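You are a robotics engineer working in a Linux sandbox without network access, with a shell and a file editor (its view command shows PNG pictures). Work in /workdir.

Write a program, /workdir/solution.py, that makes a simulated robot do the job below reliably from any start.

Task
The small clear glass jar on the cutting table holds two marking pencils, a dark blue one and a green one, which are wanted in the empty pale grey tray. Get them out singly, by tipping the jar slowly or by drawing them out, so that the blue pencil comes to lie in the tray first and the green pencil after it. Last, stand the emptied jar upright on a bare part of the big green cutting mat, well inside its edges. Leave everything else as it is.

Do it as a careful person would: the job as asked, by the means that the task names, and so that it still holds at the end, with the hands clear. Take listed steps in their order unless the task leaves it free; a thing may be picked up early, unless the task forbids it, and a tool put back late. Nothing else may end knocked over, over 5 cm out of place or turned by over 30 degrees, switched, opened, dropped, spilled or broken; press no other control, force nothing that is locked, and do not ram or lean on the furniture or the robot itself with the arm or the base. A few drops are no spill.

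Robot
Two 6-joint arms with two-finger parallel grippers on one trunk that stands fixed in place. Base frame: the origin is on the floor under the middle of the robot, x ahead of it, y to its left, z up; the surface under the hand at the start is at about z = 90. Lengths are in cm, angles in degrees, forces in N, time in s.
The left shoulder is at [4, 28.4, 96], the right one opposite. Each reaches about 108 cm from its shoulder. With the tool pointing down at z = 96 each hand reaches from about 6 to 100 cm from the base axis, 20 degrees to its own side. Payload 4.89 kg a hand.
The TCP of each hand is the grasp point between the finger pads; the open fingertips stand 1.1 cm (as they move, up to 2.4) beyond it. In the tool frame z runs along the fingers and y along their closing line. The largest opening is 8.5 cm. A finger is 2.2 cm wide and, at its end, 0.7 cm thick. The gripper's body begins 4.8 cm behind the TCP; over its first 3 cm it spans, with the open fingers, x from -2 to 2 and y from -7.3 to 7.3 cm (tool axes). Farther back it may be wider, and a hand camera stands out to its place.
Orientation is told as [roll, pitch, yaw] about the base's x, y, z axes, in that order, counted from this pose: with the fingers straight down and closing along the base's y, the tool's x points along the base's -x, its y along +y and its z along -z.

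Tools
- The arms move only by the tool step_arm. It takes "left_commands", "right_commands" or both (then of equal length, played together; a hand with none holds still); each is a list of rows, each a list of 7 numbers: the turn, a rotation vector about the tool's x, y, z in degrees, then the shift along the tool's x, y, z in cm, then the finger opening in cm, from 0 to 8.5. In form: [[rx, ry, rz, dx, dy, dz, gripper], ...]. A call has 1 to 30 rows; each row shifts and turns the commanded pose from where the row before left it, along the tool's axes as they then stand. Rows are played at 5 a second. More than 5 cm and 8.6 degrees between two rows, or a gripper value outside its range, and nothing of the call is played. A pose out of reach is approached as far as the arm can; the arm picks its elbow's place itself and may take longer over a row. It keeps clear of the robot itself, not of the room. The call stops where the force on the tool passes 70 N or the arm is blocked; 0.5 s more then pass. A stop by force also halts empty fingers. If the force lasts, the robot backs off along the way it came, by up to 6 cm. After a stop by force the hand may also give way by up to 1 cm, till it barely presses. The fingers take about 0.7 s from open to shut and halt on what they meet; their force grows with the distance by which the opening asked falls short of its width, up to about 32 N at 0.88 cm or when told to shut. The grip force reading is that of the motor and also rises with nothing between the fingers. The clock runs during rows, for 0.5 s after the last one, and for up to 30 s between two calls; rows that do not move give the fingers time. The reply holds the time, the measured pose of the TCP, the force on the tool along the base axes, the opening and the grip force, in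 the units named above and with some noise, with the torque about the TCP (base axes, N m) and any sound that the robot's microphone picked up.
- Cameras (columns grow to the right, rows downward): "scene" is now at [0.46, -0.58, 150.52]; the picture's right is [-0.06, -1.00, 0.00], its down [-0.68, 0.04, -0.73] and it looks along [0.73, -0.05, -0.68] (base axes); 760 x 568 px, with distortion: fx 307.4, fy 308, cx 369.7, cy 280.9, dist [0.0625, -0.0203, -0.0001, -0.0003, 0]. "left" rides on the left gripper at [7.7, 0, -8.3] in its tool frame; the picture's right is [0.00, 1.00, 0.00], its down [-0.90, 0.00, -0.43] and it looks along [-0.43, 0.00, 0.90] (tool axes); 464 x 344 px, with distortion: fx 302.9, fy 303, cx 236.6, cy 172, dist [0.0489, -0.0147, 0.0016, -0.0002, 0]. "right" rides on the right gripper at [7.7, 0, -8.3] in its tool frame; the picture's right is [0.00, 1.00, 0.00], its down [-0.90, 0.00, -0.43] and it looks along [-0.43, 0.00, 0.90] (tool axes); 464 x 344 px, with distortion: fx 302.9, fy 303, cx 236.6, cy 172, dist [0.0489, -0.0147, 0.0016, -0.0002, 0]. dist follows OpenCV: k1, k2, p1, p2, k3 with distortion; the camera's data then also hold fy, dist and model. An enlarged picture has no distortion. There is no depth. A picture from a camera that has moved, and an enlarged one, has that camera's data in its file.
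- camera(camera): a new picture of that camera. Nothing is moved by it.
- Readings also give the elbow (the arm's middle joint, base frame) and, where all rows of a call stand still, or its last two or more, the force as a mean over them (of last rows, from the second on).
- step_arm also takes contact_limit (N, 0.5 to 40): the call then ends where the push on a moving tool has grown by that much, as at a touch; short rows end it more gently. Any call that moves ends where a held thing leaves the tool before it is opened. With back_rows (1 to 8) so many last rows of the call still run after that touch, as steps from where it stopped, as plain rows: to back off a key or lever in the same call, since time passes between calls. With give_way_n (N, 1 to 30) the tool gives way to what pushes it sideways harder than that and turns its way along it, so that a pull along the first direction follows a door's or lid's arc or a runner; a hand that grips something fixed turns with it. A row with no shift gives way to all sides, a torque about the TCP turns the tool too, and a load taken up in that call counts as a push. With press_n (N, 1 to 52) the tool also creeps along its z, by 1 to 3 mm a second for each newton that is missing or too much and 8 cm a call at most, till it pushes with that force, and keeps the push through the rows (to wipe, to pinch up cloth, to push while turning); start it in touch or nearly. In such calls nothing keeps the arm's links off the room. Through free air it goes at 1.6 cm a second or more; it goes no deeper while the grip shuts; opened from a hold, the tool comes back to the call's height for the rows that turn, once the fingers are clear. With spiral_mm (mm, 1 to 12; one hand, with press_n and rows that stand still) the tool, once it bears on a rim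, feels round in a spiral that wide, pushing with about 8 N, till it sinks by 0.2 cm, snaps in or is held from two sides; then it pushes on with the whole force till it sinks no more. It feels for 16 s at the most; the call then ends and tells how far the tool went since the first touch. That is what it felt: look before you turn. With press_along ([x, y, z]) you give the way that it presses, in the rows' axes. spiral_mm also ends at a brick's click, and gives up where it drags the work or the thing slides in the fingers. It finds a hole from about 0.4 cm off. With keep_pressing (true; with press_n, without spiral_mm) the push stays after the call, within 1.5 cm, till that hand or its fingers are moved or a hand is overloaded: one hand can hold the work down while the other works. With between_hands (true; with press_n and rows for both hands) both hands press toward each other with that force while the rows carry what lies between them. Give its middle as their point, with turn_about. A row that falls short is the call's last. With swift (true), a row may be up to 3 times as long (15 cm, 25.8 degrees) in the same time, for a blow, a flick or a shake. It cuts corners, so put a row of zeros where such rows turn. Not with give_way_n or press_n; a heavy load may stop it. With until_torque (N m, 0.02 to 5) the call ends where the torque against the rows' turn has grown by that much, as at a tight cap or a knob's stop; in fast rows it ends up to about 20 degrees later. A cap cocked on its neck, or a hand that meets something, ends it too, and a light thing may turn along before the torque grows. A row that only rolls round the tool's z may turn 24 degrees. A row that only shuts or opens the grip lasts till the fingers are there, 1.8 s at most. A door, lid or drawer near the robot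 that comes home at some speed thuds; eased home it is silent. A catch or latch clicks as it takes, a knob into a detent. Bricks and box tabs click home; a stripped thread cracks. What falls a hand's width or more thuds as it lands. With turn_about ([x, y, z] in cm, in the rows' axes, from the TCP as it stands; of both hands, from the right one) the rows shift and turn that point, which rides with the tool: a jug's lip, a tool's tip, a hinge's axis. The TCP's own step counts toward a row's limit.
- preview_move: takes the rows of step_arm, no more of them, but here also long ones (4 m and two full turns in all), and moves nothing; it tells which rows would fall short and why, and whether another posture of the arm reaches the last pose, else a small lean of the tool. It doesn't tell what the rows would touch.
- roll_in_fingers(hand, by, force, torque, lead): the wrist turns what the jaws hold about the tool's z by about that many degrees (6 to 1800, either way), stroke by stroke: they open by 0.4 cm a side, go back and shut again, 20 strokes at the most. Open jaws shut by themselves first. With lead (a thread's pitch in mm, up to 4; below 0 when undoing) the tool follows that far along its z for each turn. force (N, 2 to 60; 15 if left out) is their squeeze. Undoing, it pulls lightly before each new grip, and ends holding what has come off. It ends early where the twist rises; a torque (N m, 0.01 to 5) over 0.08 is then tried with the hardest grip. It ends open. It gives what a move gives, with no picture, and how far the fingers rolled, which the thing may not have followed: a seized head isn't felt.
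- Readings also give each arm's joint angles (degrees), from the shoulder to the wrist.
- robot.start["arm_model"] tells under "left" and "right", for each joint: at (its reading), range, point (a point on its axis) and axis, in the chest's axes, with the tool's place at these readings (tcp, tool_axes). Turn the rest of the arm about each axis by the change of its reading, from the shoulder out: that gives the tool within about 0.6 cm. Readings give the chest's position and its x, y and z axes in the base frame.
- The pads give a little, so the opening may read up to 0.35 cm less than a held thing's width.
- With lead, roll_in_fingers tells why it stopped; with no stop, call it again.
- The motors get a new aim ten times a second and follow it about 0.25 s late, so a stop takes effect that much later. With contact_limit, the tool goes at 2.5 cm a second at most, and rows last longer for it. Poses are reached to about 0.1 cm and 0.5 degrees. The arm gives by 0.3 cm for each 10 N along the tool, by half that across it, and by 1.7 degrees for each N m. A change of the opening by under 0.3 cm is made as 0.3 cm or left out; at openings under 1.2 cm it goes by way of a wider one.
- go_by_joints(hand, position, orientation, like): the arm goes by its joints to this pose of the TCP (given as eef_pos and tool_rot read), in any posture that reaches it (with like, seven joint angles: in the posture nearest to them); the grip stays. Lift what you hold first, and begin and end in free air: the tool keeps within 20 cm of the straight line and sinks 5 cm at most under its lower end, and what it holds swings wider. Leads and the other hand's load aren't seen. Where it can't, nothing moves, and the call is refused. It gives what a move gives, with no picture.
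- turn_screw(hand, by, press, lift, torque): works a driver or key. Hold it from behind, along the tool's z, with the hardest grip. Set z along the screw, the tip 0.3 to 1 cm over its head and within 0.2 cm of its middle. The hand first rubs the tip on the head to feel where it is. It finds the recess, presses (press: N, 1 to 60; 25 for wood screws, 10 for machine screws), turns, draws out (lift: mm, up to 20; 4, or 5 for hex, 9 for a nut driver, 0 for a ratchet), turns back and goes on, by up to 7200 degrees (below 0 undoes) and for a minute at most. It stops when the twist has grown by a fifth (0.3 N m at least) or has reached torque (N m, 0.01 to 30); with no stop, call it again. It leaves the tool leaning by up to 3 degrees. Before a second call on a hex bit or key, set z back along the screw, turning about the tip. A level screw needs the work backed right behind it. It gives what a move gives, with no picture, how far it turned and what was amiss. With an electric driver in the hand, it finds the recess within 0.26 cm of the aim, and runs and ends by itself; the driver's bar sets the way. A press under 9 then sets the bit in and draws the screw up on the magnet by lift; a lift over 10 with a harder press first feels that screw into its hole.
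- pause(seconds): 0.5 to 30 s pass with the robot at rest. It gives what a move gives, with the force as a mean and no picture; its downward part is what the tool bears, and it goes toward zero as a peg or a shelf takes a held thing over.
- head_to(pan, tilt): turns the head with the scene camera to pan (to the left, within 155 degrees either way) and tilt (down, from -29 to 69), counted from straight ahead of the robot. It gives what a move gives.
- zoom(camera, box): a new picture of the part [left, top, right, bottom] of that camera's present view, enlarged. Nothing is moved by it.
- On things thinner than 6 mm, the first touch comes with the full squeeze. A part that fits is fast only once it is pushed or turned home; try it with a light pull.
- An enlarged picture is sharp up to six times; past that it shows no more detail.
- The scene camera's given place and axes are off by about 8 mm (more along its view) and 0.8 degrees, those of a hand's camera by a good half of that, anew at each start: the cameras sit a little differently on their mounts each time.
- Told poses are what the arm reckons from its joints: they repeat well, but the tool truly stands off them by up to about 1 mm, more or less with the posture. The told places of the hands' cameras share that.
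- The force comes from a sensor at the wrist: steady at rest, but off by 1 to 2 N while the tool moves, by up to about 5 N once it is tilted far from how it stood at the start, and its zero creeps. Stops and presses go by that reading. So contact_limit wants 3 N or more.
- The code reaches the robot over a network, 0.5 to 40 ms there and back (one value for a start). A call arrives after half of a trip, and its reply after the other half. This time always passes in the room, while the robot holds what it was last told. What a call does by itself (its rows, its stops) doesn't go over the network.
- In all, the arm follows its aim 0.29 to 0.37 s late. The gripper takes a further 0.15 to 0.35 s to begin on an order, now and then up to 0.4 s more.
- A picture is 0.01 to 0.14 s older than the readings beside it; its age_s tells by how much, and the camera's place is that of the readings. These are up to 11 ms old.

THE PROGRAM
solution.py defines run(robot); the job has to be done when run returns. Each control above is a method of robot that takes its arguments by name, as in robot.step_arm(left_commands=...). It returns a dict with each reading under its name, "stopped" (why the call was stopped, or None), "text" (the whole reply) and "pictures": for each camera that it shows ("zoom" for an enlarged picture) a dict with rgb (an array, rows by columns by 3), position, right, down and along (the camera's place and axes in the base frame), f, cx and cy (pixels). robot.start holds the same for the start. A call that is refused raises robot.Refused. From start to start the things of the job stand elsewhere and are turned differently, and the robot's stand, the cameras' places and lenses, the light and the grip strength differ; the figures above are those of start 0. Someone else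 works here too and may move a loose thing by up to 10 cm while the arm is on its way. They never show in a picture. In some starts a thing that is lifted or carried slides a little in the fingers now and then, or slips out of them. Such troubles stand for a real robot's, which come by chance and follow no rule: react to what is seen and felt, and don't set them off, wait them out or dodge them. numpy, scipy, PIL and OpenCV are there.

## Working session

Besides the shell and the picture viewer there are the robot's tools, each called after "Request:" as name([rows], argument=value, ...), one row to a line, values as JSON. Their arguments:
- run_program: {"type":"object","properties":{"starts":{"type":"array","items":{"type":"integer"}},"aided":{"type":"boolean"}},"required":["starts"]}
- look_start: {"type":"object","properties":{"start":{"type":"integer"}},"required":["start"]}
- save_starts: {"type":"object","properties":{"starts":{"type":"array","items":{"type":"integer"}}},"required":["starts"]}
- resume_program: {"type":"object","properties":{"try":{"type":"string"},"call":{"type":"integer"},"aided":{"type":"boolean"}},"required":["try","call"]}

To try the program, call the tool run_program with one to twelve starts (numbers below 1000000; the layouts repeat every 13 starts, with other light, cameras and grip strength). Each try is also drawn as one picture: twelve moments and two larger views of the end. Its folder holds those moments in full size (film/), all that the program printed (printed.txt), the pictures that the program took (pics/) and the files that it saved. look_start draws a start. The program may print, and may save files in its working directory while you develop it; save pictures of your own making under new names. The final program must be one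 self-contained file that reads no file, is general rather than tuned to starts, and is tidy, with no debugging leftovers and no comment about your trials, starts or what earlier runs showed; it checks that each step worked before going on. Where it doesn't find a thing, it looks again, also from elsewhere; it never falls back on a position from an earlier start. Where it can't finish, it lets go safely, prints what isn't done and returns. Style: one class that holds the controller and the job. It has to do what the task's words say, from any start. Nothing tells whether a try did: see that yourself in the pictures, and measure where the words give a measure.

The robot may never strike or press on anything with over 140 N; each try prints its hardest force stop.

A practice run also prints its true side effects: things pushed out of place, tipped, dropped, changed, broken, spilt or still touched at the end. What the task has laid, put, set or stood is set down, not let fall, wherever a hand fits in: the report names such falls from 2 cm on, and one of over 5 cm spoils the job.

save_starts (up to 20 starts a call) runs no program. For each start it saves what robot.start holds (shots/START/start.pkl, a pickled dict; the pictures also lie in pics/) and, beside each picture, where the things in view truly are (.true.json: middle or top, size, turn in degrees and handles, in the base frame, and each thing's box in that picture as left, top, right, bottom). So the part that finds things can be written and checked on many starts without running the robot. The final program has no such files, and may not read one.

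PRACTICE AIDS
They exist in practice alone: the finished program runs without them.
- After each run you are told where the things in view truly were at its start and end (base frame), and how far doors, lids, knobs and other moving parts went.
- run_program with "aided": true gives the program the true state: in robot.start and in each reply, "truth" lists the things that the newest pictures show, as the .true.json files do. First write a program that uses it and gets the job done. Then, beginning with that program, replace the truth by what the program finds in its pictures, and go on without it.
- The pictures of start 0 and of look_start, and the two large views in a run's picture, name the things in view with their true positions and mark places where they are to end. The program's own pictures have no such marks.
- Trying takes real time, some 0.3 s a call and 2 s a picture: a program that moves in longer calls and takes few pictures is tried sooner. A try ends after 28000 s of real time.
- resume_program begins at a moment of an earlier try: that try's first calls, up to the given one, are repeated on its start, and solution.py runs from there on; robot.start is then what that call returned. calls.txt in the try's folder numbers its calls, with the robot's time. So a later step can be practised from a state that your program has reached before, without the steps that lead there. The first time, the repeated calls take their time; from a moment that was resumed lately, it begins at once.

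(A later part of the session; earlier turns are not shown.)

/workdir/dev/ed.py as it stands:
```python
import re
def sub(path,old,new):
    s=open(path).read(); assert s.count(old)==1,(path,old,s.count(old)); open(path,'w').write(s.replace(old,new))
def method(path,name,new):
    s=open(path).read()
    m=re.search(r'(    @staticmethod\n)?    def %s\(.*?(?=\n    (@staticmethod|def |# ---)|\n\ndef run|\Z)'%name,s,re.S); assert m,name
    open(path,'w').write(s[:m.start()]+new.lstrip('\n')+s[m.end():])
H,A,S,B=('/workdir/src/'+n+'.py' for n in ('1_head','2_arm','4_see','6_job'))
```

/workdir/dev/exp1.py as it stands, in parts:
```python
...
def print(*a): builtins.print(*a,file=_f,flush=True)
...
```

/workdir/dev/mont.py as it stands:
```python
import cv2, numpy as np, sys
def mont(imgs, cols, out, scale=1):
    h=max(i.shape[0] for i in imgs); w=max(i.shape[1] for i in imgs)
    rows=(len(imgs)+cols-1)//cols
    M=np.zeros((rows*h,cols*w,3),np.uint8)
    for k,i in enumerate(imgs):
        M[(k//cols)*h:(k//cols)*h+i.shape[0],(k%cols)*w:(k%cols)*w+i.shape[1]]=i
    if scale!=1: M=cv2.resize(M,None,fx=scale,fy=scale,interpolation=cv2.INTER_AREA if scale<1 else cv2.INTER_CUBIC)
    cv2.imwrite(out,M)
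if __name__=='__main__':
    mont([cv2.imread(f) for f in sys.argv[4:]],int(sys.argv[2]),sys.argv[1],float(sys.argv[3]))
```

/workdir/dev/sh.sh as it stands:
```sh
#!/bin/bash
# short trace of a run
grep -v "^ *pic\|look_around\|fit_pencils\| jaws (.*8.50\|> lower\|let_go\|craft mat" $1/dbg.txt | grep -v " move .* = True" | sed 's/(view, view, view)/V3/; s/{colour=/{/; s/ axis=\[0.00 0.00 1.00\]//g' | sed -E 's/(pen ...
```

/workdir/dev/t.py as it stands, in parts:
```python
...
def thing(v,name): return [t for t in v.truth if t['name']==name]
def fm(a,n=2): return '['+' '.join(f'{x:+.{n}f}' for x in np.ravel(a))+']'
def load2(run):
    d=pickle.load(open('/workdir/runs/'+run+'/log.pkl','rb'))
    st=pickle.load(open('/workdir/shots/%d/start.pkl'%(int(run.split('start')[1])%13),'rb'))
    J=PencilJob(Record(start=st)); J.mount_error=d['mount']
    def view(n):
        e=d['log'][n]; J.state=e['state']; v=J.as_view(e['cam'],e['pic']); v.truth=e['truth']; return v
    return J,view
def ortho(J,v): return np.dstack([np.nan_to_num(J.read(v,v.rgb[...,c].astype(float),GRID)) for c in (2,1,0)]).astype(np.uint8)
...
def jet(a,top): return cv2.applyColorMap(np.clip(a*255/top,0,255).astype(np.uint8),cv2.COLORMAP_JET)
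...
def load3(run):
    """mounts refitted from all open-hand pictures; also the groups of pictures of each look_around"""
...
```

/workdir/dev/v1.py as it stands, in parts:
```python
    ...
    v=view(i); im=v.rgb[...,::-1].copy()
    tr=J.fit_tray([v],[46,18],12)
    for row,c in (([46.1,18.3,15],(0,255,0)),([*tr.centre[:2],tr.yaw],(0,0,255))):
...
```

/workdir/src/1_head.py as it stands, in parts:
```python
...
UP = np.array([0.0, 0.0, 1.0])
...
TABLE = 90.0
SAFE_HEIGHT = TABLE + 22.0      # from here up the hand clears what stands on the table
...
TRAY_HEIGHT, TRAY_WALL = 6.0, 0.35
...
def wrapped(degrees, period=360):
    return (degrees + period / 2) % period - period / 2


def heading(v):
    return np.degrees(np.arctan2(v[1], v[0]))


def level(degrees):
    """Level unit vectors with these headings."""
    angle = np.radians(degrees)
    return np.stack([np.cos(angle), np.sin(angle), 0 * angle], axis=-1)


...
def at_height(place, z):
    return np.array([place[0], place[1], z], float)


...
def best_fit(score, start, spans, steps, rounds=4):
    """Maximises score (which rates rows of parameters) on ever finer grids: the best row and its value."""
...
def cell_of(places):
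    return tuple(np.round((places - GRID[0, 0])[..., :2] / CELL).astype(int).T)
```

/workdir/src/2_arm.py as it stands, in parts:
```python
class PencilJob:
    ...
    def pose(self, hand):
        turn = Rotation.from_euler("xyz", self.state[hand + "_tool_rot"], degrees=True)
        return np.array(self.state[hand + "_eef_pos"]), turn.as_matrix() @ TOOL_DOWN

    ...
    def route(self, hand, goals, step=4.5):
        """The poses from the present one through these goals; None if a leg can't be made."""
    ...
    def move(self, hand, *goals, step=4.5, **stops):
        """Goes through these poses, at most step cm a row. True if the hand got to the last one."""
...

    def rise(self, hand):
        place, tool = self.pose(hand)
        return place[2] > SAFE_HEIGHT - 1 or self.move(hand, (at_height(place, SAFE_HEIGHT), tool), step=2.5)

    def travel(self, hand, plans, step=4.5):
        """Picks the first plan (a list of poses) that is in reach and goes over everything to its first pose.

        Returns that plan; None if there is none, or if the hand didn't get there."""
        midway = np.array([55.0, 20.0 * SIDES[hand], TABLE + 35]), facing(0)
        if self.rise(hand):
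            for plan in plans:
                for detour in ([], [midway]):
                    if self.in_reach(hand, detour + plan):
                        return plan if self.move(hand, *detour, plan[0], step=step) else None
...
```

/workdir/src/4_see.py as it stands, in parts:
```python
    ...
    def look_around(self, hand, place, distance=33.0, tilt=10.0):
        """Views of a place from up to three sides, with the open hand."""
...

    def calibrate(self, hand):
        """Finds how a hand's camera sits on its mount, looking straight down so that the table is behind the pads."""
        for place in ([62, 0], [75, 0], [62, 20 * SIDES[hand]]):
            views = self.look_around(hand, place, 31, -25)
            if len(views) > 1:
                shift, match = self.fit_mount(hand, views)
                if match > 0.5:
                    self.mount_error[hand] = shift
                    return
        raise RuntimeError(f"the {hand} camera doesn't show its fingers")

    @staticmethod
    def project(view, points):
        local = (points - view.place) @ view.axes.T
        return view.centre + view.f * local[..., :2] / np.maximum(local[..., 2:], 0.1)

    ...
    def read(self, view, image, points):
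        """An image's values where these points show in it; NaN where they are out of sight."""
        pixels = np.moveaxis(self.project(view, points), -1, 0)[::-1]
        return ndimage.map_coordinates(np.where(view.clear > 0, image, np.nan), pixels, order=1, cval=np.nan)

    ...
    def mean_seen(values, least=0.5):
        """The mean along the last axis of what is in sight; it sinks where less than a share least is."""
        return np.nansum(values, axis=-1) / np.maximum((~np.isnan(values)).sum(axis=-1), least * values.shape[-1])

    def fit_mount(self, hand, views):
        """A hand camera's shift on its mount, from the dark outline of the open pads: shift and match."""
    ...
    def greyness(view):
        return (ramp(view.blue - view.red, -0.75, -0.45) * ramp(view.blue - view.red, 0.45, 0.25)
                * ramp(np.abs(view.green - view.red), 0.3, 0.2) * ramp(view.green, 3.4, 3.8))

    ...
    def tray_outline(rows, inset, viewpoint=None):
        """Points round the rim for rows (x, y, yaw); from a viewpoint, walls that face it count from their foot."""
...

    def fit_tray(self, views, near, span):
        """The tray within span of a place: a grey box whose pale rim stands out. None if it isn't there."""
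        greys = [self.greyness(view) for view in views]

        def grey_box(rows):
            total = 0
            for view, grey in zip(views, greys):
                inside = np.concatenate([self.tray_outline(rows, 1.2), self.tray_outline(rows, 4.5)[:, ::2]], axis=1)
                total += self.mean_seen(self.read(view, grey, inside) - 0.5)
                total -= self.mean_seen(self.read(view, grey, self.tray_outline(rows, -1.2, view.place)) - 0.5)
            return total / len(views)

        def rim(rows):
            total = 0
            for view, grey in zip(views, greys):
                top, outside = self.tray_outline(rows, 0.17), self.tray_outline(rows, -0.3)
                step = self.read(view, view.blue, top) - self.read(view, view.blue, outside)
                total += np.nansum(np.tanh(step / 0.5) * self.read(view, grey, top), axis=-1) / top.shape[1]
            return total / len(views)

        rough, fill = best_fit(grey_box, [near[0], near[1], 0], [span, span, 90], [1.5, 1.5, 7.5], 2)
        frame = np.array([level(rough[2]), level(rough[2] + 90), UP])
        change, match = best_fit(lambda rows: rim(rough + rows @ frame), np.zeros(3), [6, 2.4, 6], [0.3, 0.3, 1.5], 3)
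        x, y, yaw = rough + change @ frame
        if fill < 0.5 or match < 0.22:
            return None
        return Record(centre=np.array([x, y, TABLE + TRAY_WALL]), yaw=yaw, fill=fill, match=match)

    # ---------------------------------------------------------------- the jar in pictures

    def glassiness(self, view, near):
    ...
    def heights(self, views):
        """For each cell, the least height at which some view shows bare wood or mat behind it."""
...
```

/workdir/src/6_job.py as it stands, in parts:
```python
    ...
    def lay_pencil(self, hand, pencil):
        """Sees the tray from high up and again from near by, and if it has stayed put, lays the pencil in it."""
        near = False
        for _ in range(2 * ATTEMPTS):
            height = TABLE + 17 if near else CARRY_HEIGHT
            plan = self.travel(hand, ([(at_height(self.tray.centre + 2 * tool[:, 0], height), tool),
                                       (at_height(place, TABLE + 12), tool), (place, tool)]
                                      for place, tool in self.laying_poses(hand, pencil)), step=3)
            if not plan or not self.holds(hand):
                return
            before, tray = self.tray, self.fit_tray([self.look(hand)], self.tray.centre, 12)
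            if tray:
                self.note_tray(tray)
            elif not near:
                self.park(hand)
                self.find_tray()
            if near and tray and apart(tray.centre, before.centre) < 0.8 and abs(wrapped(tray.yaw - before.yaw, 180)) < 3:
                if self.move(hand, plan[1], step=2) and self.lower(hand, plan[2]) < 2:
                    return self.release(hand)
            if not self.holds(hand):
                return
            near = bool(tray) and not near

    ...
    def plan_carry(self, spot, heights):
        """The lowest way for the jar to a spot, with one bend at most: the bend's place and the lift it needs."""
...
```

View /workdir/dev/a.png

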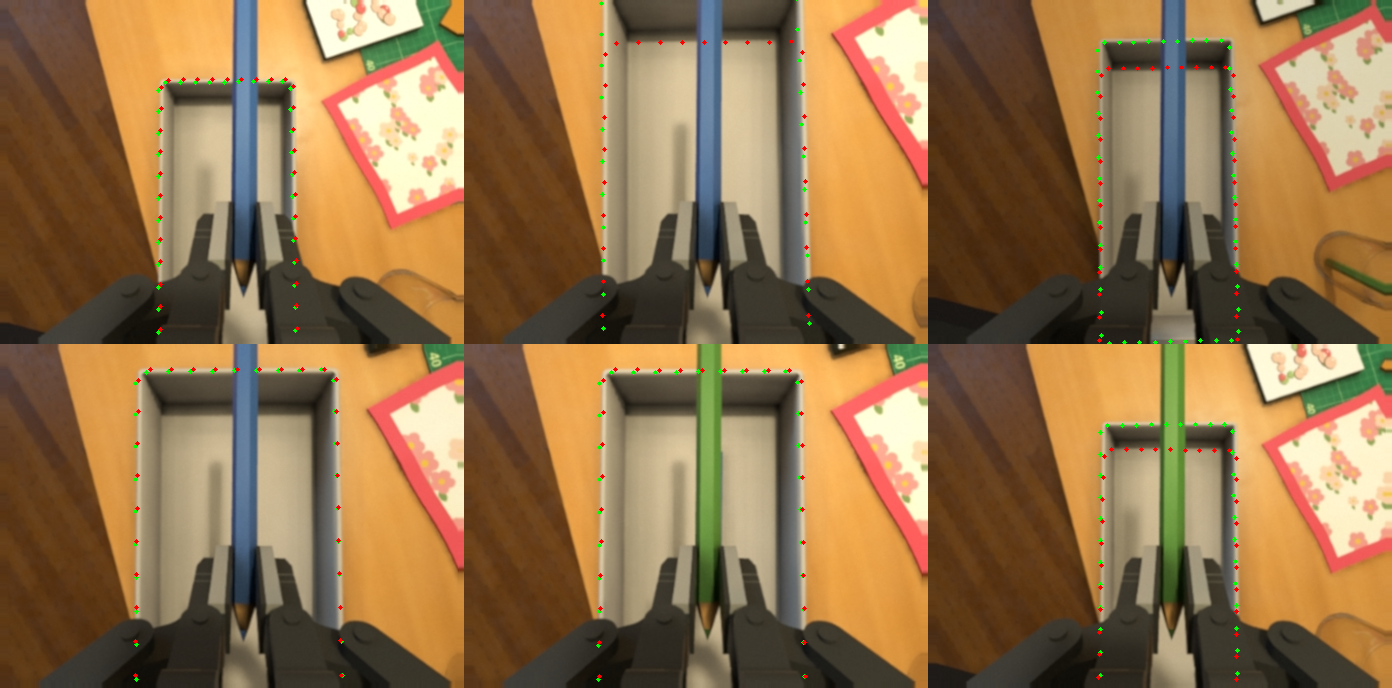

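View /workdir/dev/b.png

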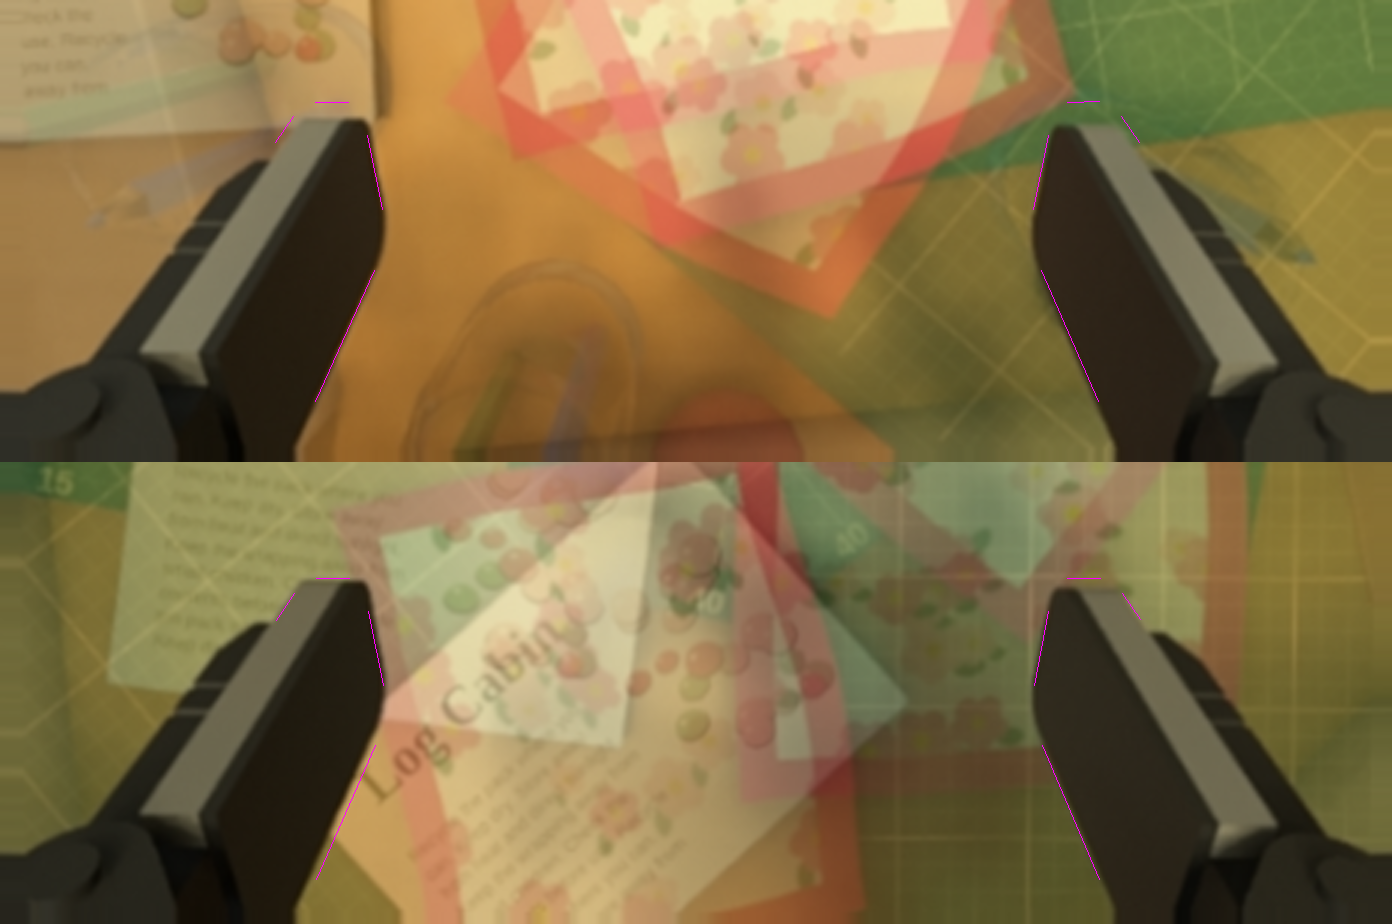

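```bash
cd /workdir/dev; export OMP_NUM_THREADS=1 OPENBLAS_NUM_THREADS=1; cat > e22.py <<'EOF'
from ed import *
method(S,'fit_tray','''
    def fit_tray(self, views, near, span):
        """The tray within span of a place: a grey box whose pale rim stands out. None if it isn't there."""
        greys = [self.greyness(view) for view in views]

        def grey_box(rows):
            total = 0
            for view, grey in zip(views, greys):
                inside = np.concatenate([self.tray_outline(rows, 1.2), self.tray_outline(rows, 4.5)[:, ::2]], axis=1)
                total += self.mean_seen(self.read(view, grey, inside) - 0.5)
                total -= self.mean_seen(self.read(view, grey, self.tray_outline(rows, -1.2, view.place)) - 0.5)
            return total / len(views)

        def rim(rows):
            total = 0
            for view, grey in zip(views, greys):
                top, outside = self.tray_outline(rows, 0.17), self.tray_outline(rows, -0.3)
                step = np.tanh((self.read(view, view.blue, top) - self.read(view, view.blue, outside)) / 0.5)
                beyond = np.nan_to_num(self.read(view, grey, self.tray_outline(rows, -0.7, view.place)))
                total += np.nansum(step * self.read(view, grey, top) * (1 - 0.8 * beyond), axis=-1) / top.shape[1]
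            return total / len(views)

        rough, fill = best_fit(grey_box, [near[0], near[1], 0], [span, span, 90], [1.5, 1.5, 7.5], 2)
        frame = np.array([level(rough[2]), level(rough[2] + 90), UP])
        change, match = best_fit(lambda rows: rim(rough + rows @ frame), np.zeros(3), [6, 2.4, 6], [0.3, 0.3, 1.5], 3)
        x, y, yaw = rough + change @ frame
        if fill < 0.5 or match < 0.2:
            return None
        return Record(centre=np.array([x, y, TABLE + TRAY_WALL]), yaw=yaw, fill=fill, match=match)
''')
method(S,'calibrate','''
    def calibrate(self, hand):
        """Finds how a hand's camera sits on its mount, from views in which the table is behind the pads."""
        for place in ([68, -3], [60, -12], [74, 6]):
            views = self.look_around(hand, place)
            if len(views) > 1:
                shift, match = self.fit_mount(hand, views)
                if match > 0.5:
                    self.mount_error[hand] = shift
                    return
        raise RuntimeError(f"the {hand} camera doesn't show its fingers")
''')
method(A,'rise','''
    def rise(self, hand):
        """Goes straight up to a safe height; far out, where the arm can't, the last part slants inward."""
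        place, tool = self.pose(hand)
        if place[2] > SAFE_HEIGHT - 1:
            return True
        top, clear = at_height(place, SAFE_HEIGHT), at_height(place, max(place[2], TABLE + 14))
        for way in ([top], *([clear, top - inward * level(heading(place))] for inward in (4, 8, 12))):
            goals = [(point, tool) for point in way]
            if self.route(hand, goals):
                return self.move(hand, *goals, step=2.5)
        return False
''')
sub(B,'self.tray.centre + 2 * tool[:, 0]','self.tray.centre + 3.5 * tool[:, 0]')
EOF
python3 e22.py; cat > t13.py <<'EOF'
from t import *
out=[]
for run in sorted(glob.glob('/workdir/runs/00[89]_*')):
    run=os.path.basename(run)
    if run=='008_start101': continue
    J,view=(load3(run)[:2] if run[:3]=='008' else load2(run)); last=None; n=0
    for l in open('/workdir/runs/'+run+'/dbg.txt'):
        w=l.split()
        if w[0]=='pic': last=int(w[1])
        if w[0]=='fit_tray':
            n+=1
            if n>12: break
            vs=[view(last)] if w[1]=='((view),' else [view(last-k) for k in (2,1,0)]
            tr=[t for v in vs for t in thing(v,'tea tray')][0]
            r=J.fit_tray(vs,np.array(tr['centre'])+[3,-4,0],12)
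            if r is None: print(run,last,None); continue
            e=(r.centre-tr['centre'])@level(np.array([0,90])+tr['yaw']).T
            out.append((run,last,len(vs),last==0,*e,wrapped(r.yaw-tr['yaw'],180),r.fill,r.match))
for name,sel in (('head',lambda o:o[3]),('single',lambda o:o[2]==1 and not o[3]),('three',lambda o:o[2]==3)):
    a=np.array([o[4:] for o in out if sel(o)]); print(name,len(a),'max',fm(np.abs(a[:,:3]).max(0)),'p90',fm(np.percentile(np.abs(a[:,:3]),90,axis=0)),'min',fm(a[:,3:].min(0)))
print([(o[0],o[1],fm(o[4:])) for o in out if not o[3] and np.hypot(o[4],o[5])>0.7])
EOF
timeout 570 python3 t13.py
```

```text
head 23 max [+1.87 +2.11 +1.75] p90 [+1.65 +1.97 +1.10] min [+0.92 +0.36]
single 124 max [+9.19 +0.45 +1.38] p90 [+1.73 +0.31 +0.88] min [+0.76 +0.27]
three 52 max [+5.16 +0.38 +1.38] p90 [+0.43 +0.33 +0.86] min [+0.77 +0.30]
[('008_start103', 12, '[-5.31 -0.00 -0.38 +0.86 +0.30]'), ('008_start103', 24, '[+2.65 -0.11 -0.38 +0.97 +0.31]'), ('008_start103', 25, '[-4.96 +0.02 -0.38 +0.84 +0.30]'), ('008_start104', 12, '[+1.81 -0.17 -0.38 +0.82 +0.33]'), ('008_start104', 24, '[-2.99 -0.24 -0.38 +0.94 +0.30]'), ('008_start104', 25, '[-2.86 -0.13 -0.38 +0.82 +0.31]'), ('008_start105', 23, '[+0.68 +0.27 +0.12 +0.95 +0.37]'), ('008_start110', 25, '[+2.81 +0.40 +0.50 +0.86 +0.31]'), ('008_start110', 27, '[+9.19 +0.45 +0.50 +0.88 +0.32]'), ('009_start101', 26, '[+1.54 +0.10 +0.62 +0.85 +0.32]'), ('009_start114', 19, '[+4.48 +0.13 -0.12 +0.81 +0.33]'), ('009_start114', 24, '[+5.16 +0.33 -0.12 +0.91 +0.36]'), ('009_start116', 18, '[-2.06 +0.10 -0.75 +0.84 +0.29]'), ('009_start116', 31, '[-3.44 +0.15 -0.75 +0.83 +0.29]'), ('009_start116', 33, '[+1.23 +0.04 -0.75 +0.85 +0.29]'), ('009_start117', 15, '[-2.22 -0.04 -0.38 +0.83 +0.34]'), ('009_start117', 17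, '[+2.17 -0.04 +0.00 +0.84 +0.33]')]
```

```bash
cd /workdir/runs; for s in 114 120 118; do echo == $s; ../dev/sh.sh 009_start$s 150 | grep -v "lies_in\|TRUTH marking\|fit_jar (V3.*3.40\|find_pencil\|< lower\|jaws (left, 2.50" | sed 's/see_pencil (V3, \([a-z]*\), [^)]*)/see \1/' | grep -v "see .* = None" | awk '!s[$0]++' | tail -n +5| head -60; done
```

```text
== 114
> find_jar (left)
   fit_jar ((view), [50.00 0.00 90.00], 26) = {base=[36.88 -9.69 90.00] match=0.59} 
   fit_jar (V3, [36.88 -9.69 90.00], 12) = {base=[37.69 -9.38 90.00] match=0.43} 
< find_jar  = V3 
   see blue = {blue middle=[38.83 -10.53 96.85] axis=[-0.00 0.01 1.00] steep=True match=0.95} 
   see green = {green middle=[36.61 -8.10 96.85] axis=[-0.02 0.01 1.00] steep=True match=0.98} 
> take_pencil (left, {blue middle=[38.83 -10.53 96.85] axis=[-0.00 0.01 1.00] steep=True match=0.95})
   pencil_offset = 0.10 
   pencil_offset = 0.02 
   pencil_offset = -0.04 
   jaws (left, 0.00) = None t=85.2 w=1.16 at [39.97 -10.20 102.72] 
< take_pencil  = True 
> lay_pencil (left, {blue middle=[38.83 -10.55 96.85] axis=[-0.00 0.01 1.00] steep=True match=0.95})
   fit_tray ((view), [47.97 24.50 90.35], 12) = {centre=[47.95 24.88 90.35] yaw=13.50 fill=0.95 match=0.38} 
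   fit_tray ((view), [47.95 24.88 90.35], 12) = {centre=[44.52 24.12 90.35] yaw=13.88 fill=0.95 match=0.35} 
   fit_tray ((view), [44.52 24.12 90.35], 12) = {centre=[47.90 24.89 90.35] yaw=13.50 fill=0.98 match=0.44} 
   fit_tray ((view), [47.90 24.89 90.35], 12) = {centre=[44.47 24.13 90.35] yaw=13.88 fill=0.95 match=0.35} 
        TRUTH tea tray [48.1, 25.1, 93.0] -166.0 0
        TRUTH pencil jar [37.5, -9.2, 94.5] -170.0 0
   fit_tray ((view), [44.47 24.13 90.35], 12) = {centre=[44.67 24.05 90.35] yaw=14.25 fill=0.98 match=0.39} 
   fit_tray ((view), [44.67 24.05 90.35], 12) = {centre=[43.88 23.90 90.35] yaw=13.88 fill=0.82 match=0.39} 
   fit_tray ((view), [43.88 23.90 90.35], 12) = {centre=[44.53 24.06 90.35] yaw=13.50 fill=0.96 match=0.43} 
   fit_tray ((view), [44.53 24.06 90.35], 12) = {centre=[43.81 23.93 90.35] yaw=13.88 fill=0.82 match=0.39} 
   jaws (left, 2.20) = None t=123.4 w=2.19 at [44.04 22.97 93.27] 
< lay_pencil  = None 
   fit_tray (V3, [43.81 23.93 90.35], 12) = {centre=[48.29 24.75 90.35] yaw=13.88 fill=0.91 match=0.44} 
   see blue = {blue middle=[49.66 24.25 91.35] axis=[-0.97 -0.23 0.03] steep=False match=1.00} 
   see green = {green middle=[36.60 -8.04 96.85] axis=[-0.01 0.02 1.00] steep=True match=0.98} 
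> take_pencil (left, {green middle=[36.60 -8.04 96.85] axis=[-0.01 0.02 1.00] steep=True match=0.98})
   pencil_offset = 0.06 
   pencil_offset = -0.06 
   jaws (left, 0.00) = None t=175.4 w=1.16 at [36.71 -6.83 102.53] 
> lay_pencil (left, {green middle=[36.55 -8.03 96.85] axis=[-0.01 0.02 1.00] steep=True match=0.98})
   fit_tray ((view), [48.29 24.75 90.35], 12) = {centre=[48.60 25.32 90.35] yaw=13.88 fill=0.88 match=0.45} 
   fit_tray ((view), [48.60 25.32 90.35], 12) = {centre=[48.54 25.31 90.35] yaw=13.88 fill=0.92 match=0.46} 
   jaws (left, 2.20) = None t=199.8 w=2.16 at [48.89 26.49 93.41] 
   fit_tray (V3, [48.54 25.31 90.35], 12) = {centre=[47.95 25.26 90.35] yaw=13.88 fill=0.96 match=0.55} 
   see green = {green middle=[43.46 25.35 91.51] axis=[0.97 0.24 0.00] steep=False match=1.00} 
   see blue = {blue middle=[49.45 24.55 90.81] axis=[0.97 0.22 0.03] steep=False match=0.83} 
 fit_mount (right, V3) = ([0.61 -0.06 -1.35], 0.59) 
> find_jar (right)
   fit_jar (V3, [37.67 -9.45 90.00], 12) = {base=[37.49 -9.20 90.00] match=0.35} 
> find_mat ()
< find_mat  = view 
> take_jar (right, [76.50 -15.50 90.30])
        TRUTH pencil jar [39.2, -14.8, 94.5] -168.0 0
   fit_jar ((view), [37.49 -9.20 90.00], 11) = {base=[38.80 -14.70 90.00] match=0.56} 
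< take_jar  = False 
   fit_jar (V3, [37.49 -9.20 90.00], 12) = {base=[39.05 -15.01 90.00] match=0.49} 
> take_jar (right, [76.50 -16.00 90.30])
   fit_jar ((view), [39.05 -15.01 90.00], 11) = {base=[38.92 -14.95 90.00] match=0.51} 
   fit_jar ((view), [38.92 -14.95 90.00], 11) = {base=[38.86 -14.82 90.00] match=0.48} 
        TRUTH pencil jar [39.1, -14.8, 94.5] -168.0 0
   jaws (right, 0.00) = None t=358.7 w=6.77 at [38.88 -14.81 96.01] 
< take_jar  = True 
> stand_jar (right, [76.50 -16.00 90.30], arr)
   plan_carry ([76.50 -16.00 90.30], arr) = ([57.56 -19.41 90.15], 4.50) 
        TRUTH pencil jar [76.8, -16.0, 99.1] -168.0 0
          TRUTH pencil jar [76.8, -16.0, 96.0] -168.0 0
          TRUTH pencil jar [76.8, -16.0, 94.8] -168.0 0
== 120
> find_jar (left)
   fit_jar ((view), [50.00 0.00 90.00], 26) = {base=[40.94 -6.06 90.00] match=0.56} 
   fit_jar (V3, [40.94 -6.06 90.00], 12) = {base=[42.38 -5.56 90.00] match=0.41} 
< find_jar  = V3 
   see blue = {blue middle=[43.94 -6.02 96.85] axis=[0.01 0.00 1.00] steep=True match=0.95} 
   see green = {green middle=[40.74 -4.92 96.85] axis=[0.02 -0.00 1.00] steep=True match=0.95} 
> take_pencil (left, {blue middle=[43.94 -6.02 96.85] axis=[0.01 0.00 1.00] steep=True match=0.95})
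   pencil_offset = 0.06 
   pencil_offset = 0.08 
   jaws (left, 0.00) = None t=87.9 w=1.12 at [45.11 -5.69 103.07] 
< take_pencil  = True 
> lay_pencil (left, {blue middle=[43.97 -6.09 96.85] axis=[0.01 0.00 1.00] steep=True match=0.95})
   fit_tray ((view), [48.83 26.96 90.35], 12) = {centre=[50.64 27.79 90.35] yaw=48.38 fill=0.79 match=0.40} 
   fit_tray ((view), [50.64 27.79 90.35], 12) = {centre=[50.55 27.63 90.35] yaw=48.38 fill=0.87 match=0.39} 
   jaws (left, 2.20) = None t=109.9 w=2.17 at [50.57 26.33 93.37] 
< lay_pencil  = None 
   fit_tray (V3, [50.55 27.63 90.35], 12) = {centre=[50.60 27.74 90.35] yaw=48.38 fill=0.97 match=0.60} 
   see blue = {blue middle=[54.49 30.88 90.89] axis=[0.66 0.75 0.02] steep=False match=0.99} 
   see green = {green middle=[40.73 -4.93 96.85] axis=[0.02 0.01 1.00] steep=True match=0.95} 
> take_pencil (left, {green middle=[40.73 -4.93 96.85] axis=[0.02 0.01 1.00] steep=True match=0.95})
   pencil_offset = 0.00 
   pencil_offset = 0.04 
   jaws (left, 0.00) = None t=160.8 w=1.08 at [41.06 -3.71 102.66] 
> lay_pencil (left, {green middle=[40.77 -4.94 96.85] axis=[0.02 0.01 1.00] steep=True match=0.95})
        TRUTH tea tray [50.6, 27.7, 93.0] -132.0 0
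        TRUTH pencil jar [42.4, -5.6, 94.5] -138.0 0
   fit_tray ((view), [50.60 27.74 90.35], 12) = {centre=[50.60 27.75 90.35] yaw=48.38 fill=0.80 match=0.37} 
   fit_tray ((view), [50.60 27.75 90.35], 12) = {centre=[50.51 27.64 90.35] yaw=48.38 fill=0.87 match=0.38} 
   jaws (left, 2.20) = None t=183.5 w=2.17 at [46.71 24.90 93.27] 
   fit_tray (V3, [50.51 27.64 90.35], 12) = {centre=[50.61 27.70 90.35] yaw=48.38 fill=0.99 match=0.57} 
   see green = {green middle=[51.24 30.06 91.07] axis=[0.66 0.75 0.03] steep=False match=1.00} 
   see blue = {blue middle=[54.47 30.81 90.92] axis=[-0.67 -0.75 0.01] steep=False match=0.99} 
 fit_mount (right, V3) = ([0.30 -0.10 -0.09], 0.57) 
> find_jar (right)
   fit_jar (V3, [42.31 -5.66 90.00], 12) = {base=[42.43 -5.66 90.00] match=0.47} 
> find_mat ()
< find_mat  = view 
> take_jar (right, [77.00 -10.00 90.30])
   fit_jar ((view), [42.43 -5.66 90.00], 11) = {base=[42.06 -5.28 90.00] match=0.52} 
   fit_jar ((view), [42.06 -5.28 90.00], 11) = {base=[42.31 -5.22 90.00] match=0.47} 
        TRUTH pencil jar [42.4, -5.3, 94.5] -139.0 0
   jaws (right, 0.00) = None t=293.8 w=6.63 at [42.30 -5.24 96.03] 
< take_jar  = True 
> stand_jar (right, [77.00 -10.00 90.30], arr)
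   plan_carry ([77.00 -10.00 90.30], arr) = ([58.70 -14.54 90.15], 4.50) 
        TRUTH pencil jar [46.3, -7.9, 94.5] 179.0 0
   move (right, ([42.30 -5.24 100.83], R(0,-0)), ([58.70 -14.54 100.83], R(0,-0)), ([77.00 -10.00 100.83], R(0,-0))) = False t=297.1 w=0.00 at [52.63 
< stand_jar  = None 
   jaws (right, 2.20) = None t=298.8 w=2.20 at [52.63 -11.07 100.91] 
   fit_jar (V3, [52.63 -11.07 90.00], 12) = {base=[46.19 -7.63 90.00] match=0.48} 
> take_jar (right, [77.50 -10.50 90.30])
   fit_jar ((view), [46.19 -7.63 90.00], 11) = {base=[46.07 -7.76 90.00] match=0.42} 
   fit_jar ((view), [46.07 -7.76 90.00], 11) = {base=[46.01 -7.76 90.00] match=0.41} 
        TRUTH pencil jar [46.3, -7.7, 94.5] 179.0 0
   jaws (right, 0.00) = None t=348.9 w=6.48 at [46.00 -7.70 96.04] 
> stand_jar (right, [77.50 -10.50 90.30], arr)
   plan_carry ([77.50 -10.50 90.30], arr) = ([61.41 -13.11 90.15], 5.00) 
        TRUTH pencil jar [77.8, -10.6, 99.5] 180.0 2
          TRUTH pencil jar [77.8, -10.6, 95.8] 180.0 2
          TRUTH pencil jar [77.8, -10.5, 94.9] 180.0 1
== 118
> find_jar (left)
   fit_jar ((view), [50.00 0.00 90.00], 26) = {base=[32.94 -6.38 90.00] match=0.57} 
   fit_jar (V3, [32.94 -6.38 90.00], 12) = {base=[34.19 -6.31 90.00] match=0.41} 
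< find_jar  = V3 
   see blue = {blue middle=[35.72 -5.21 96.85] axis=[0.00 0.02 1.00] steep=True match=0.84} 
   see green = {green middle=[33.07 -7.22 96.85] axis=[0.01 -0.00 1.00] steep=True match=0.93} 
> take_pencil (left, {blue middle=[35.72 -5.21 96.85] axis=[0.00 0.02 1.00] steep=True match=0.84})
   pencil_offset = 0.08 
   pencil_offset = 0.00 
   pencil_offset = 0.06 
   jaws (left, 0.00) = None t=103.0 w=1.09 at [36.67 -4.41 102.62] 
< take_pencil  = True 
> lay_pencil (left, {blue middle=[35.72 -5.21 96.85] axis=[0.00 0.02 1.00] steep=True match=0.84})
   fit_tray ((view), [47.10 20.64 90.35], 12) = {centre=[48.57 20.47 90.35] yaw=55.88 fill=0.92 match=0.40} 
   fit_tray ((view), [48.57 20.47 90.35], 12) = {centre=[48.66 20.59 90.35] yaw=55.88 fill=0.99 match=0.41} 
   jaws (left, 2.20) = None t=124.5 w=2.22 at [49.00 19.40 93.30] 
< lay_pencil  = None 
   fit_tray (V3, [48.66 20.59 90.35], 12) = {centre=[48.74 20.65 90.35] yaw=54.75 fill=0.99 match=0.39} 
   see blue = {blue middle=[51.88 23.88 91.62] axis=[-0.55 -0.83 0.02] steep=False match=0.95} 
   see green = {green middle=[33.08 -7.26 96.85] axis=[0.02 -0.00 1.00] steep=True match=0.94} 
> take_pencil (left, {green middle=[33.08 -7.26 96.85] axis=[0.02 -0.00 1.00] steep=True match=0.94})
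   pencil_offset = 0.14 
   pencil_offset = 0.02 
   jaws (left, 0.00) = None t=182.5 w=1.13 at [33.07 -8.40 102.59] 
        TRUTH tea tray [48.9, 21.0, 93.0] 55.0 0
        TRUTH pencil jar [34.4, -6.2, 94.5] -84.0 0
> lay_pencil (left, {green middle=[33.06 -7.26 96.85] axis=[0.02 -0.00 1.00] steep=True match=0.94})
   fit_tray ((view), [48.74 20.65 90.35], 12) = {centre=[48.65 20.53 90.35] yaw=55.88 fill=0.92 match=0.40} 
   fit_tray ((view), [48.65 20.53 90.35], 12) = {centre=[48.65 20.53 90.35] yaw=55.88 fill=0.96 match=0.40} 
   jaws (left, 2.20) = None t=210.9 w=2.15 at [44.11 15.55 93.31] 
   fit_tray (V3, [48.65 20.53 90.35], 12) = {centre=[48.50 20.76 90.35] yaw=55.88 fill=0.99 match=0.32} 
   see green = {green middle=[47.02 19.94 91.73] axis=[-0.56 -0.83 0.04] steep=False match=0.98} 
   see blue = {blue middle=[51.82 23.92 91.72] axis=[-0.56 -0.82 0.04] steep=False match=0.92} 
 fit_mount (right, V3) = ([0.27 0.32 -0.02], 0.57) 
> find_jar (right)
   fit_jar (V3, [34.03 -6.50 90.00], 12) = {base=[34.28 -6.12 90.00] match=0.48} 
> find_mat ()
< find_mat  = view 
> take_jar (right, [77.00 -15.00 90.30])
   fit_jar ((view), [34.28 -6.12 90.00], 11) = {base=[34.15 -5.94 90.00] match=0.52} 
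   fit_jar ((view), [34.15 -5.94 90.00], 11) = {base=[34.47 -5.75 90.00] match=0.51} 
        TRUTH pencil jar [34.4, -5.7, 94.5] -84.0 0
   jaws (right, 0.00) = None t=320.0 w=6.75 at [34.44 -5.75 96.00] 
< take_jar  = True 
> stand_jar (right, [77.00 -15.00 90.30], arr)
   plan_carry ([77.00 -15.00 90.30], arr) = ([57.22 -3.53 90.15], 12.00) 
        TRUTH pencil jar [66.0, -8.6, 106.6] -78.0 0
        TRUTH pencil jar [76.8, -14.9, 106.6] -74.0 0
          TRUTH pencil jar [76.8, -15.0, 95.8] -74.0 0
          TRUTH pencil jar [76.8, -15.0, 94.8] -74.0 0
     move (right, ([77.00 -15.00 95.50], R(-0,-0))) = False t=337.8 w=6.51 at [77.01 -15.02 96.43] stopped in row 9 (right hand): the force on the too
< stand_jar  = None 
   fit_jar (V3, [77.03 -15.00 90.00], 12) = {base=[76.78 -14.75 90.00] match=0.45} 
```

```bash
cd /workdir/dev; export OMP_NUM_THREADS=1 OPENBLAS_NUM_THREADS=1; cat > v1.py <<'EOF'
from t import *
ims=[]
for run,ids in (('008_start103',(12,24)),('008_start104',(12,24)),('008_start110',(25,27)),('009_start101',(26,)),('009_start114',(22,23,24)),('009_start117',(15,17))):
  J,view=(load3(run)[:2] if run[:3]=='008' else load2(run))
  for i in ids:
    v=view(i); im=v.rgb[...,::-1].copy(); T=thing(v,'tea tray')[0]
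    tr=J.fit_tray([v],np.array(T['centre'])+[3,-4,0],12)
    for row,c in (([*T['centre'][:2],T['yaw']],(0,255,0)),([*tr.centre[:2],tr.yaw],(0,0,255))):
        for p in J.project(v,J.tray_outline(np.array([row],float),0.17)[0]): cv2.circle(im,tuple(p.astype(int).tolist()),2,c,-1)
    ims.append(im)
mont(ims,4,'a.png',0.85)
EOF
python3 v1.py
```

```text
(no output)
```

View /workdir/dev/a.png

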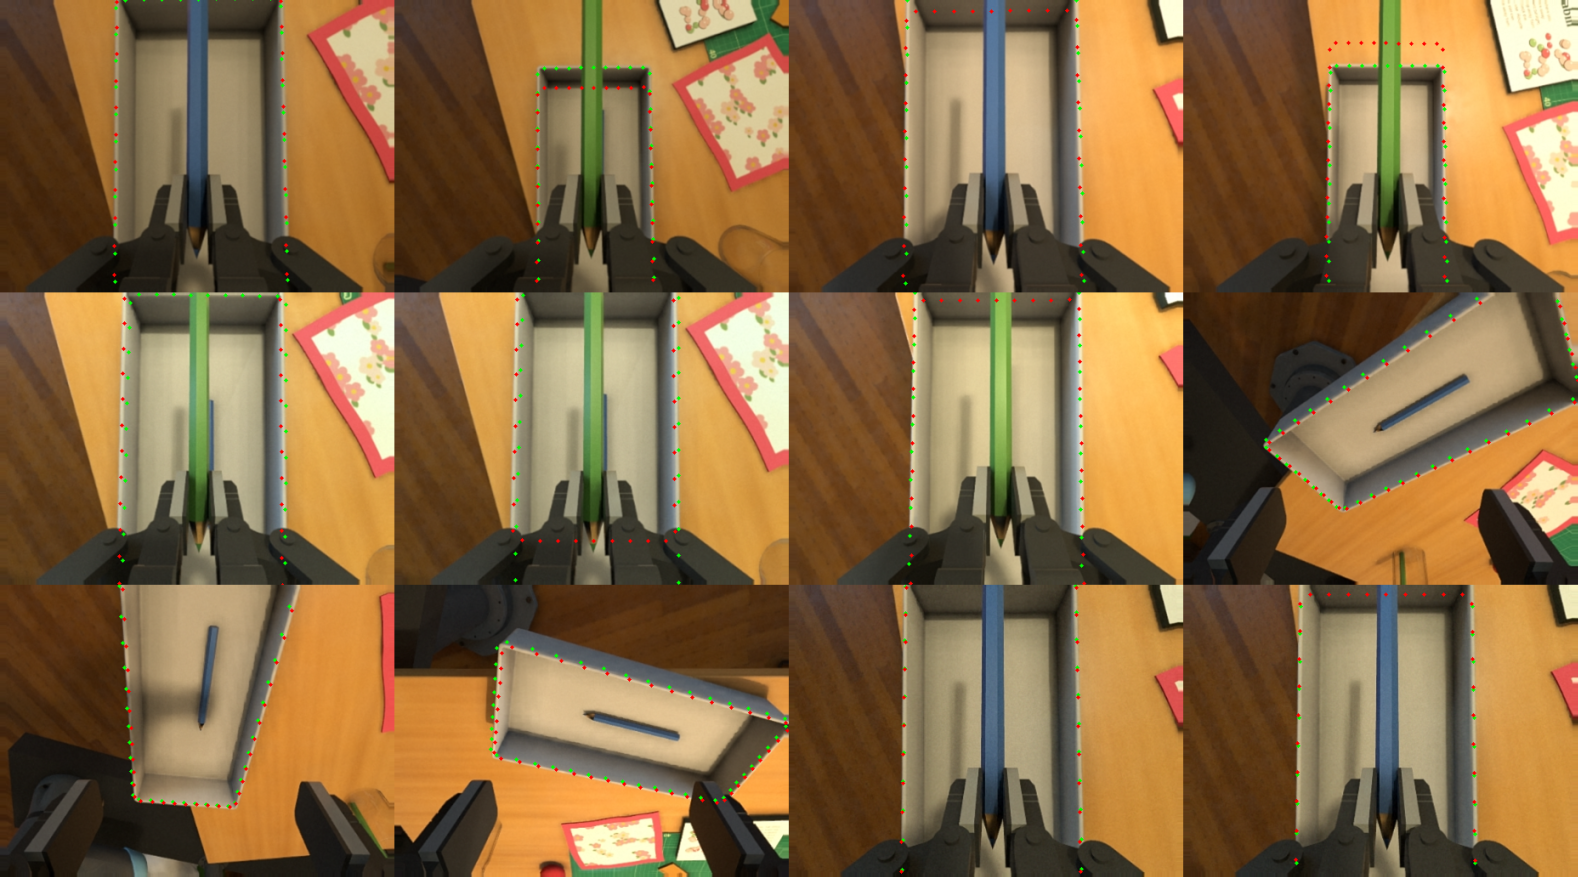

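```bash
cd /workdir/dev; export OMP_NUM_THREADS=1 OPENBLAS_NUM_THREADS=1; cat > e23.py <<'EOF'
from ed import *
method(S,'fit_tray','''
    def fit_tray(self, views, near, span):
        """The tray within span of a place: a grey box whose pale rim stands out. None if it isn't there."""
        greys = [self.greyness(view) for view in views]

        def grey_box(rows):
            total = 0
            for view, grey in zip(views, greys):
                inside = np.concatenate([self.tray_outline(rows, 1.2), self.tray_outline(rows, 4.5)[:, ::2]], axis=1)
                total += self.mean_seen(self.read(view, grey, inside) - 0.5)
                total -= self.mean_seen(self.read(view, grey, self.tray_outline(rows, -1.2, view.place)) - 0.5)
            return total / len(views)

        def edges(rows):
            total = 0
            for view, grey in zip(views, greys):
                rim, beside = (self.read(view, view.blue, self.tray_outline(rows, inset)) for inset in (0.17, -0.3))
                within, beyond = (self.read(view, grey, self.tray_outline(rows, inset, view.place))
                                  for inset in (0.45, -0.45))
                total += np.nan_to_num((within - beyond) * (1 + 0.5 * np.tanh(2 * (rim - beside)))).mean(axis=-1)
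            return total / len(views)

        rough, fill = best_fit(grey_box, [near[0], near[1], 0], [span, span, 90], [1.5, 1.5, 7.5], 2)
        frame = np.array([level(rough[2]), level(rough[2] + 90), UP])
        change, match = best_fit(lambda rows: edges(rough + rows @ frame), np.zeros(3), [8, 2.4, 6], [0.4, 0.3, 1.5], 3)
        x, y, yaw = rough + change @ frame
        if fill < 0.5 or match < 0.2:
            return None
        return Record(centre=np.array([x, y, TABLE + TRAY_WALL]), yaw=yaw, fill=fill, match=match)
''')
EOF
python3 e23.py; python3 - <<'EOF'
from ed import *
sub('t13.py',"            r=J.fit_tray","            P=J.project(vs[0],J.tray_outline(np.array([[*tr['centre'][:2],tr['yaw']]]),-0.6)[0][28:])\n            if len(vs)==1 and last and P[:,1].min()<3: continue\n            r=J.fit_tray")
EOF
timeout 570 python3 t13.py
```

```text
head 23 max [+3.39 +2.46 +1.75] p90 [+2.61 +2.16 +1.40] min [+0.92 +0.76]
single 106 max [+0.83 +0.42 +1.88] p90 [+0.44 +0.30 +1.12] min [+0.76 +0.52]
three 52 max [+0.62 +0.39 +1.50] p90 [+0.36 +0.30 +0.88] min [+0.77 +0.68]
[('008_start105', 12, '[+0.77 +0.18 +0.50 +0.97 +0.65]'), ('008_start105', 23, '[+0.83 +0.20 +0.50 +0.95 +0.66]')]
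```

```bash
cd /workdir/dev; export OMP_NUM_THREADS=1 OPENBLAS_NUM_THREADS=1; python3 - <<'EOF'
from ed import *
sub(S,"if fill < 0.5 or match < 0.2:","if fill < 0.5 or match < 0.35:")
EOF
grep plan_carry ../runs/009*/dbg.txt | sed 's/.*start//; s/dbg.txt: *plan_carry//'; cat > t14.py <<'EOF'
from t import *
ims=[]
for s in (118,101,113,112,117,122):
    run='009_start%d'%s; J,view=load2(run); L=open('/workdir/runs/'+run+'/dbg.txt').read().split('\n')
    k=[i for i,l in enumerate(L) if '> take_jar' in l][0]; spot=np.array(re.search(r'\[(.*?)\]',L[k])[1].split(),float)
    pics=[(int(l.split()[1]),l.split()[2]) for l in L[:k] if l.split()[:1]==['pic']]
    ids=[i for i,c in pics if c=='right'][-6:]; vs=[view(i) for i in ids]
    jar=[t for v in vs for t in thing(v,'pencil jar')][0]; J.jar=Record(base=at_height(jar['centre'],90))
    Hh=J.heights(vs); bend,lift=J.plan_carry(spot,Hh); print(s,lift)
    im=jet(Hh,14)
    pts=[tuple(int(x) for x in cell_of(p)[::-1]) for p in (J.jar.base,bend,spot)]
    for a,b in zip(pts,pts[1:]): cv2.line(im,a,b,(255,255,255),1)
    cv2.circle(im,pts[0],10,(255,255,255),1)
    ims.append(cv2.resize(np.hstack([im[::-1,::-1][90:230,120:230],ortho(J,vs[-1])[::-1,::-1][90:230,120:230]]),None,fx=2.3,fy=2.3,interpolation=cv2.INTER_NEAREST))
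mont(ims,3,'a.png')
EOF
timeout 500 python3 t14.py
```

```text
101/ ([78.50 -15.50 90.30], arr) = ([56.94 -19.19 90.15], 5.00) 
112/ ([82.00 -10.00 90.30], arr) = ([58.71 -12.17 90.15], 5.00) 
113/ ([78.00 -15.50 90.30], arr) = ([61.95 -7.53 90.15], 8.50) 
114/ ([76.50 -16.00 90.30], arr) = ([57.56 -19.41 90.15], 4.50) 
115/ ([78.00 -15.50 90.30], arr) = ([57.80 -18.15 90.15], 5.00) 
116/ ([77.00 -15.00 90.30], arr) = ([57.95 -16.86 90.15], 4.50) 
117/ ([84.00 -19.50 90.30], arr) = ([64.97 -21.45 90.15], 6.50) 
118/ ([77.00 -15.00 90.30], arr) = ([57.22 -3.53 90.15], 12.00) 
119/ ([77.00 -16.00 90.30], arr) = ([60.10 -19.10 90.15], 4.50) 
120/ ([77.00 -10.00 90.30], arr) = ([58.70 -14.54 90.15], 4.50) 
120/ ([77.50 -10.50 90.30], arr) = ([61.41 -13.11 90.15], 5.00) 
121/ ([76.50 -20.50 90.30], arr) = ([57.08 -19.24 90.15], 6.00) 
122/ ([77.00 -21.50 90.30], arr) = ([59.20 -23.22 90.15], 4.50) 
118 6.5
101 5.0
113 8.5
112 5.0
117 6.0
122 4.5
```

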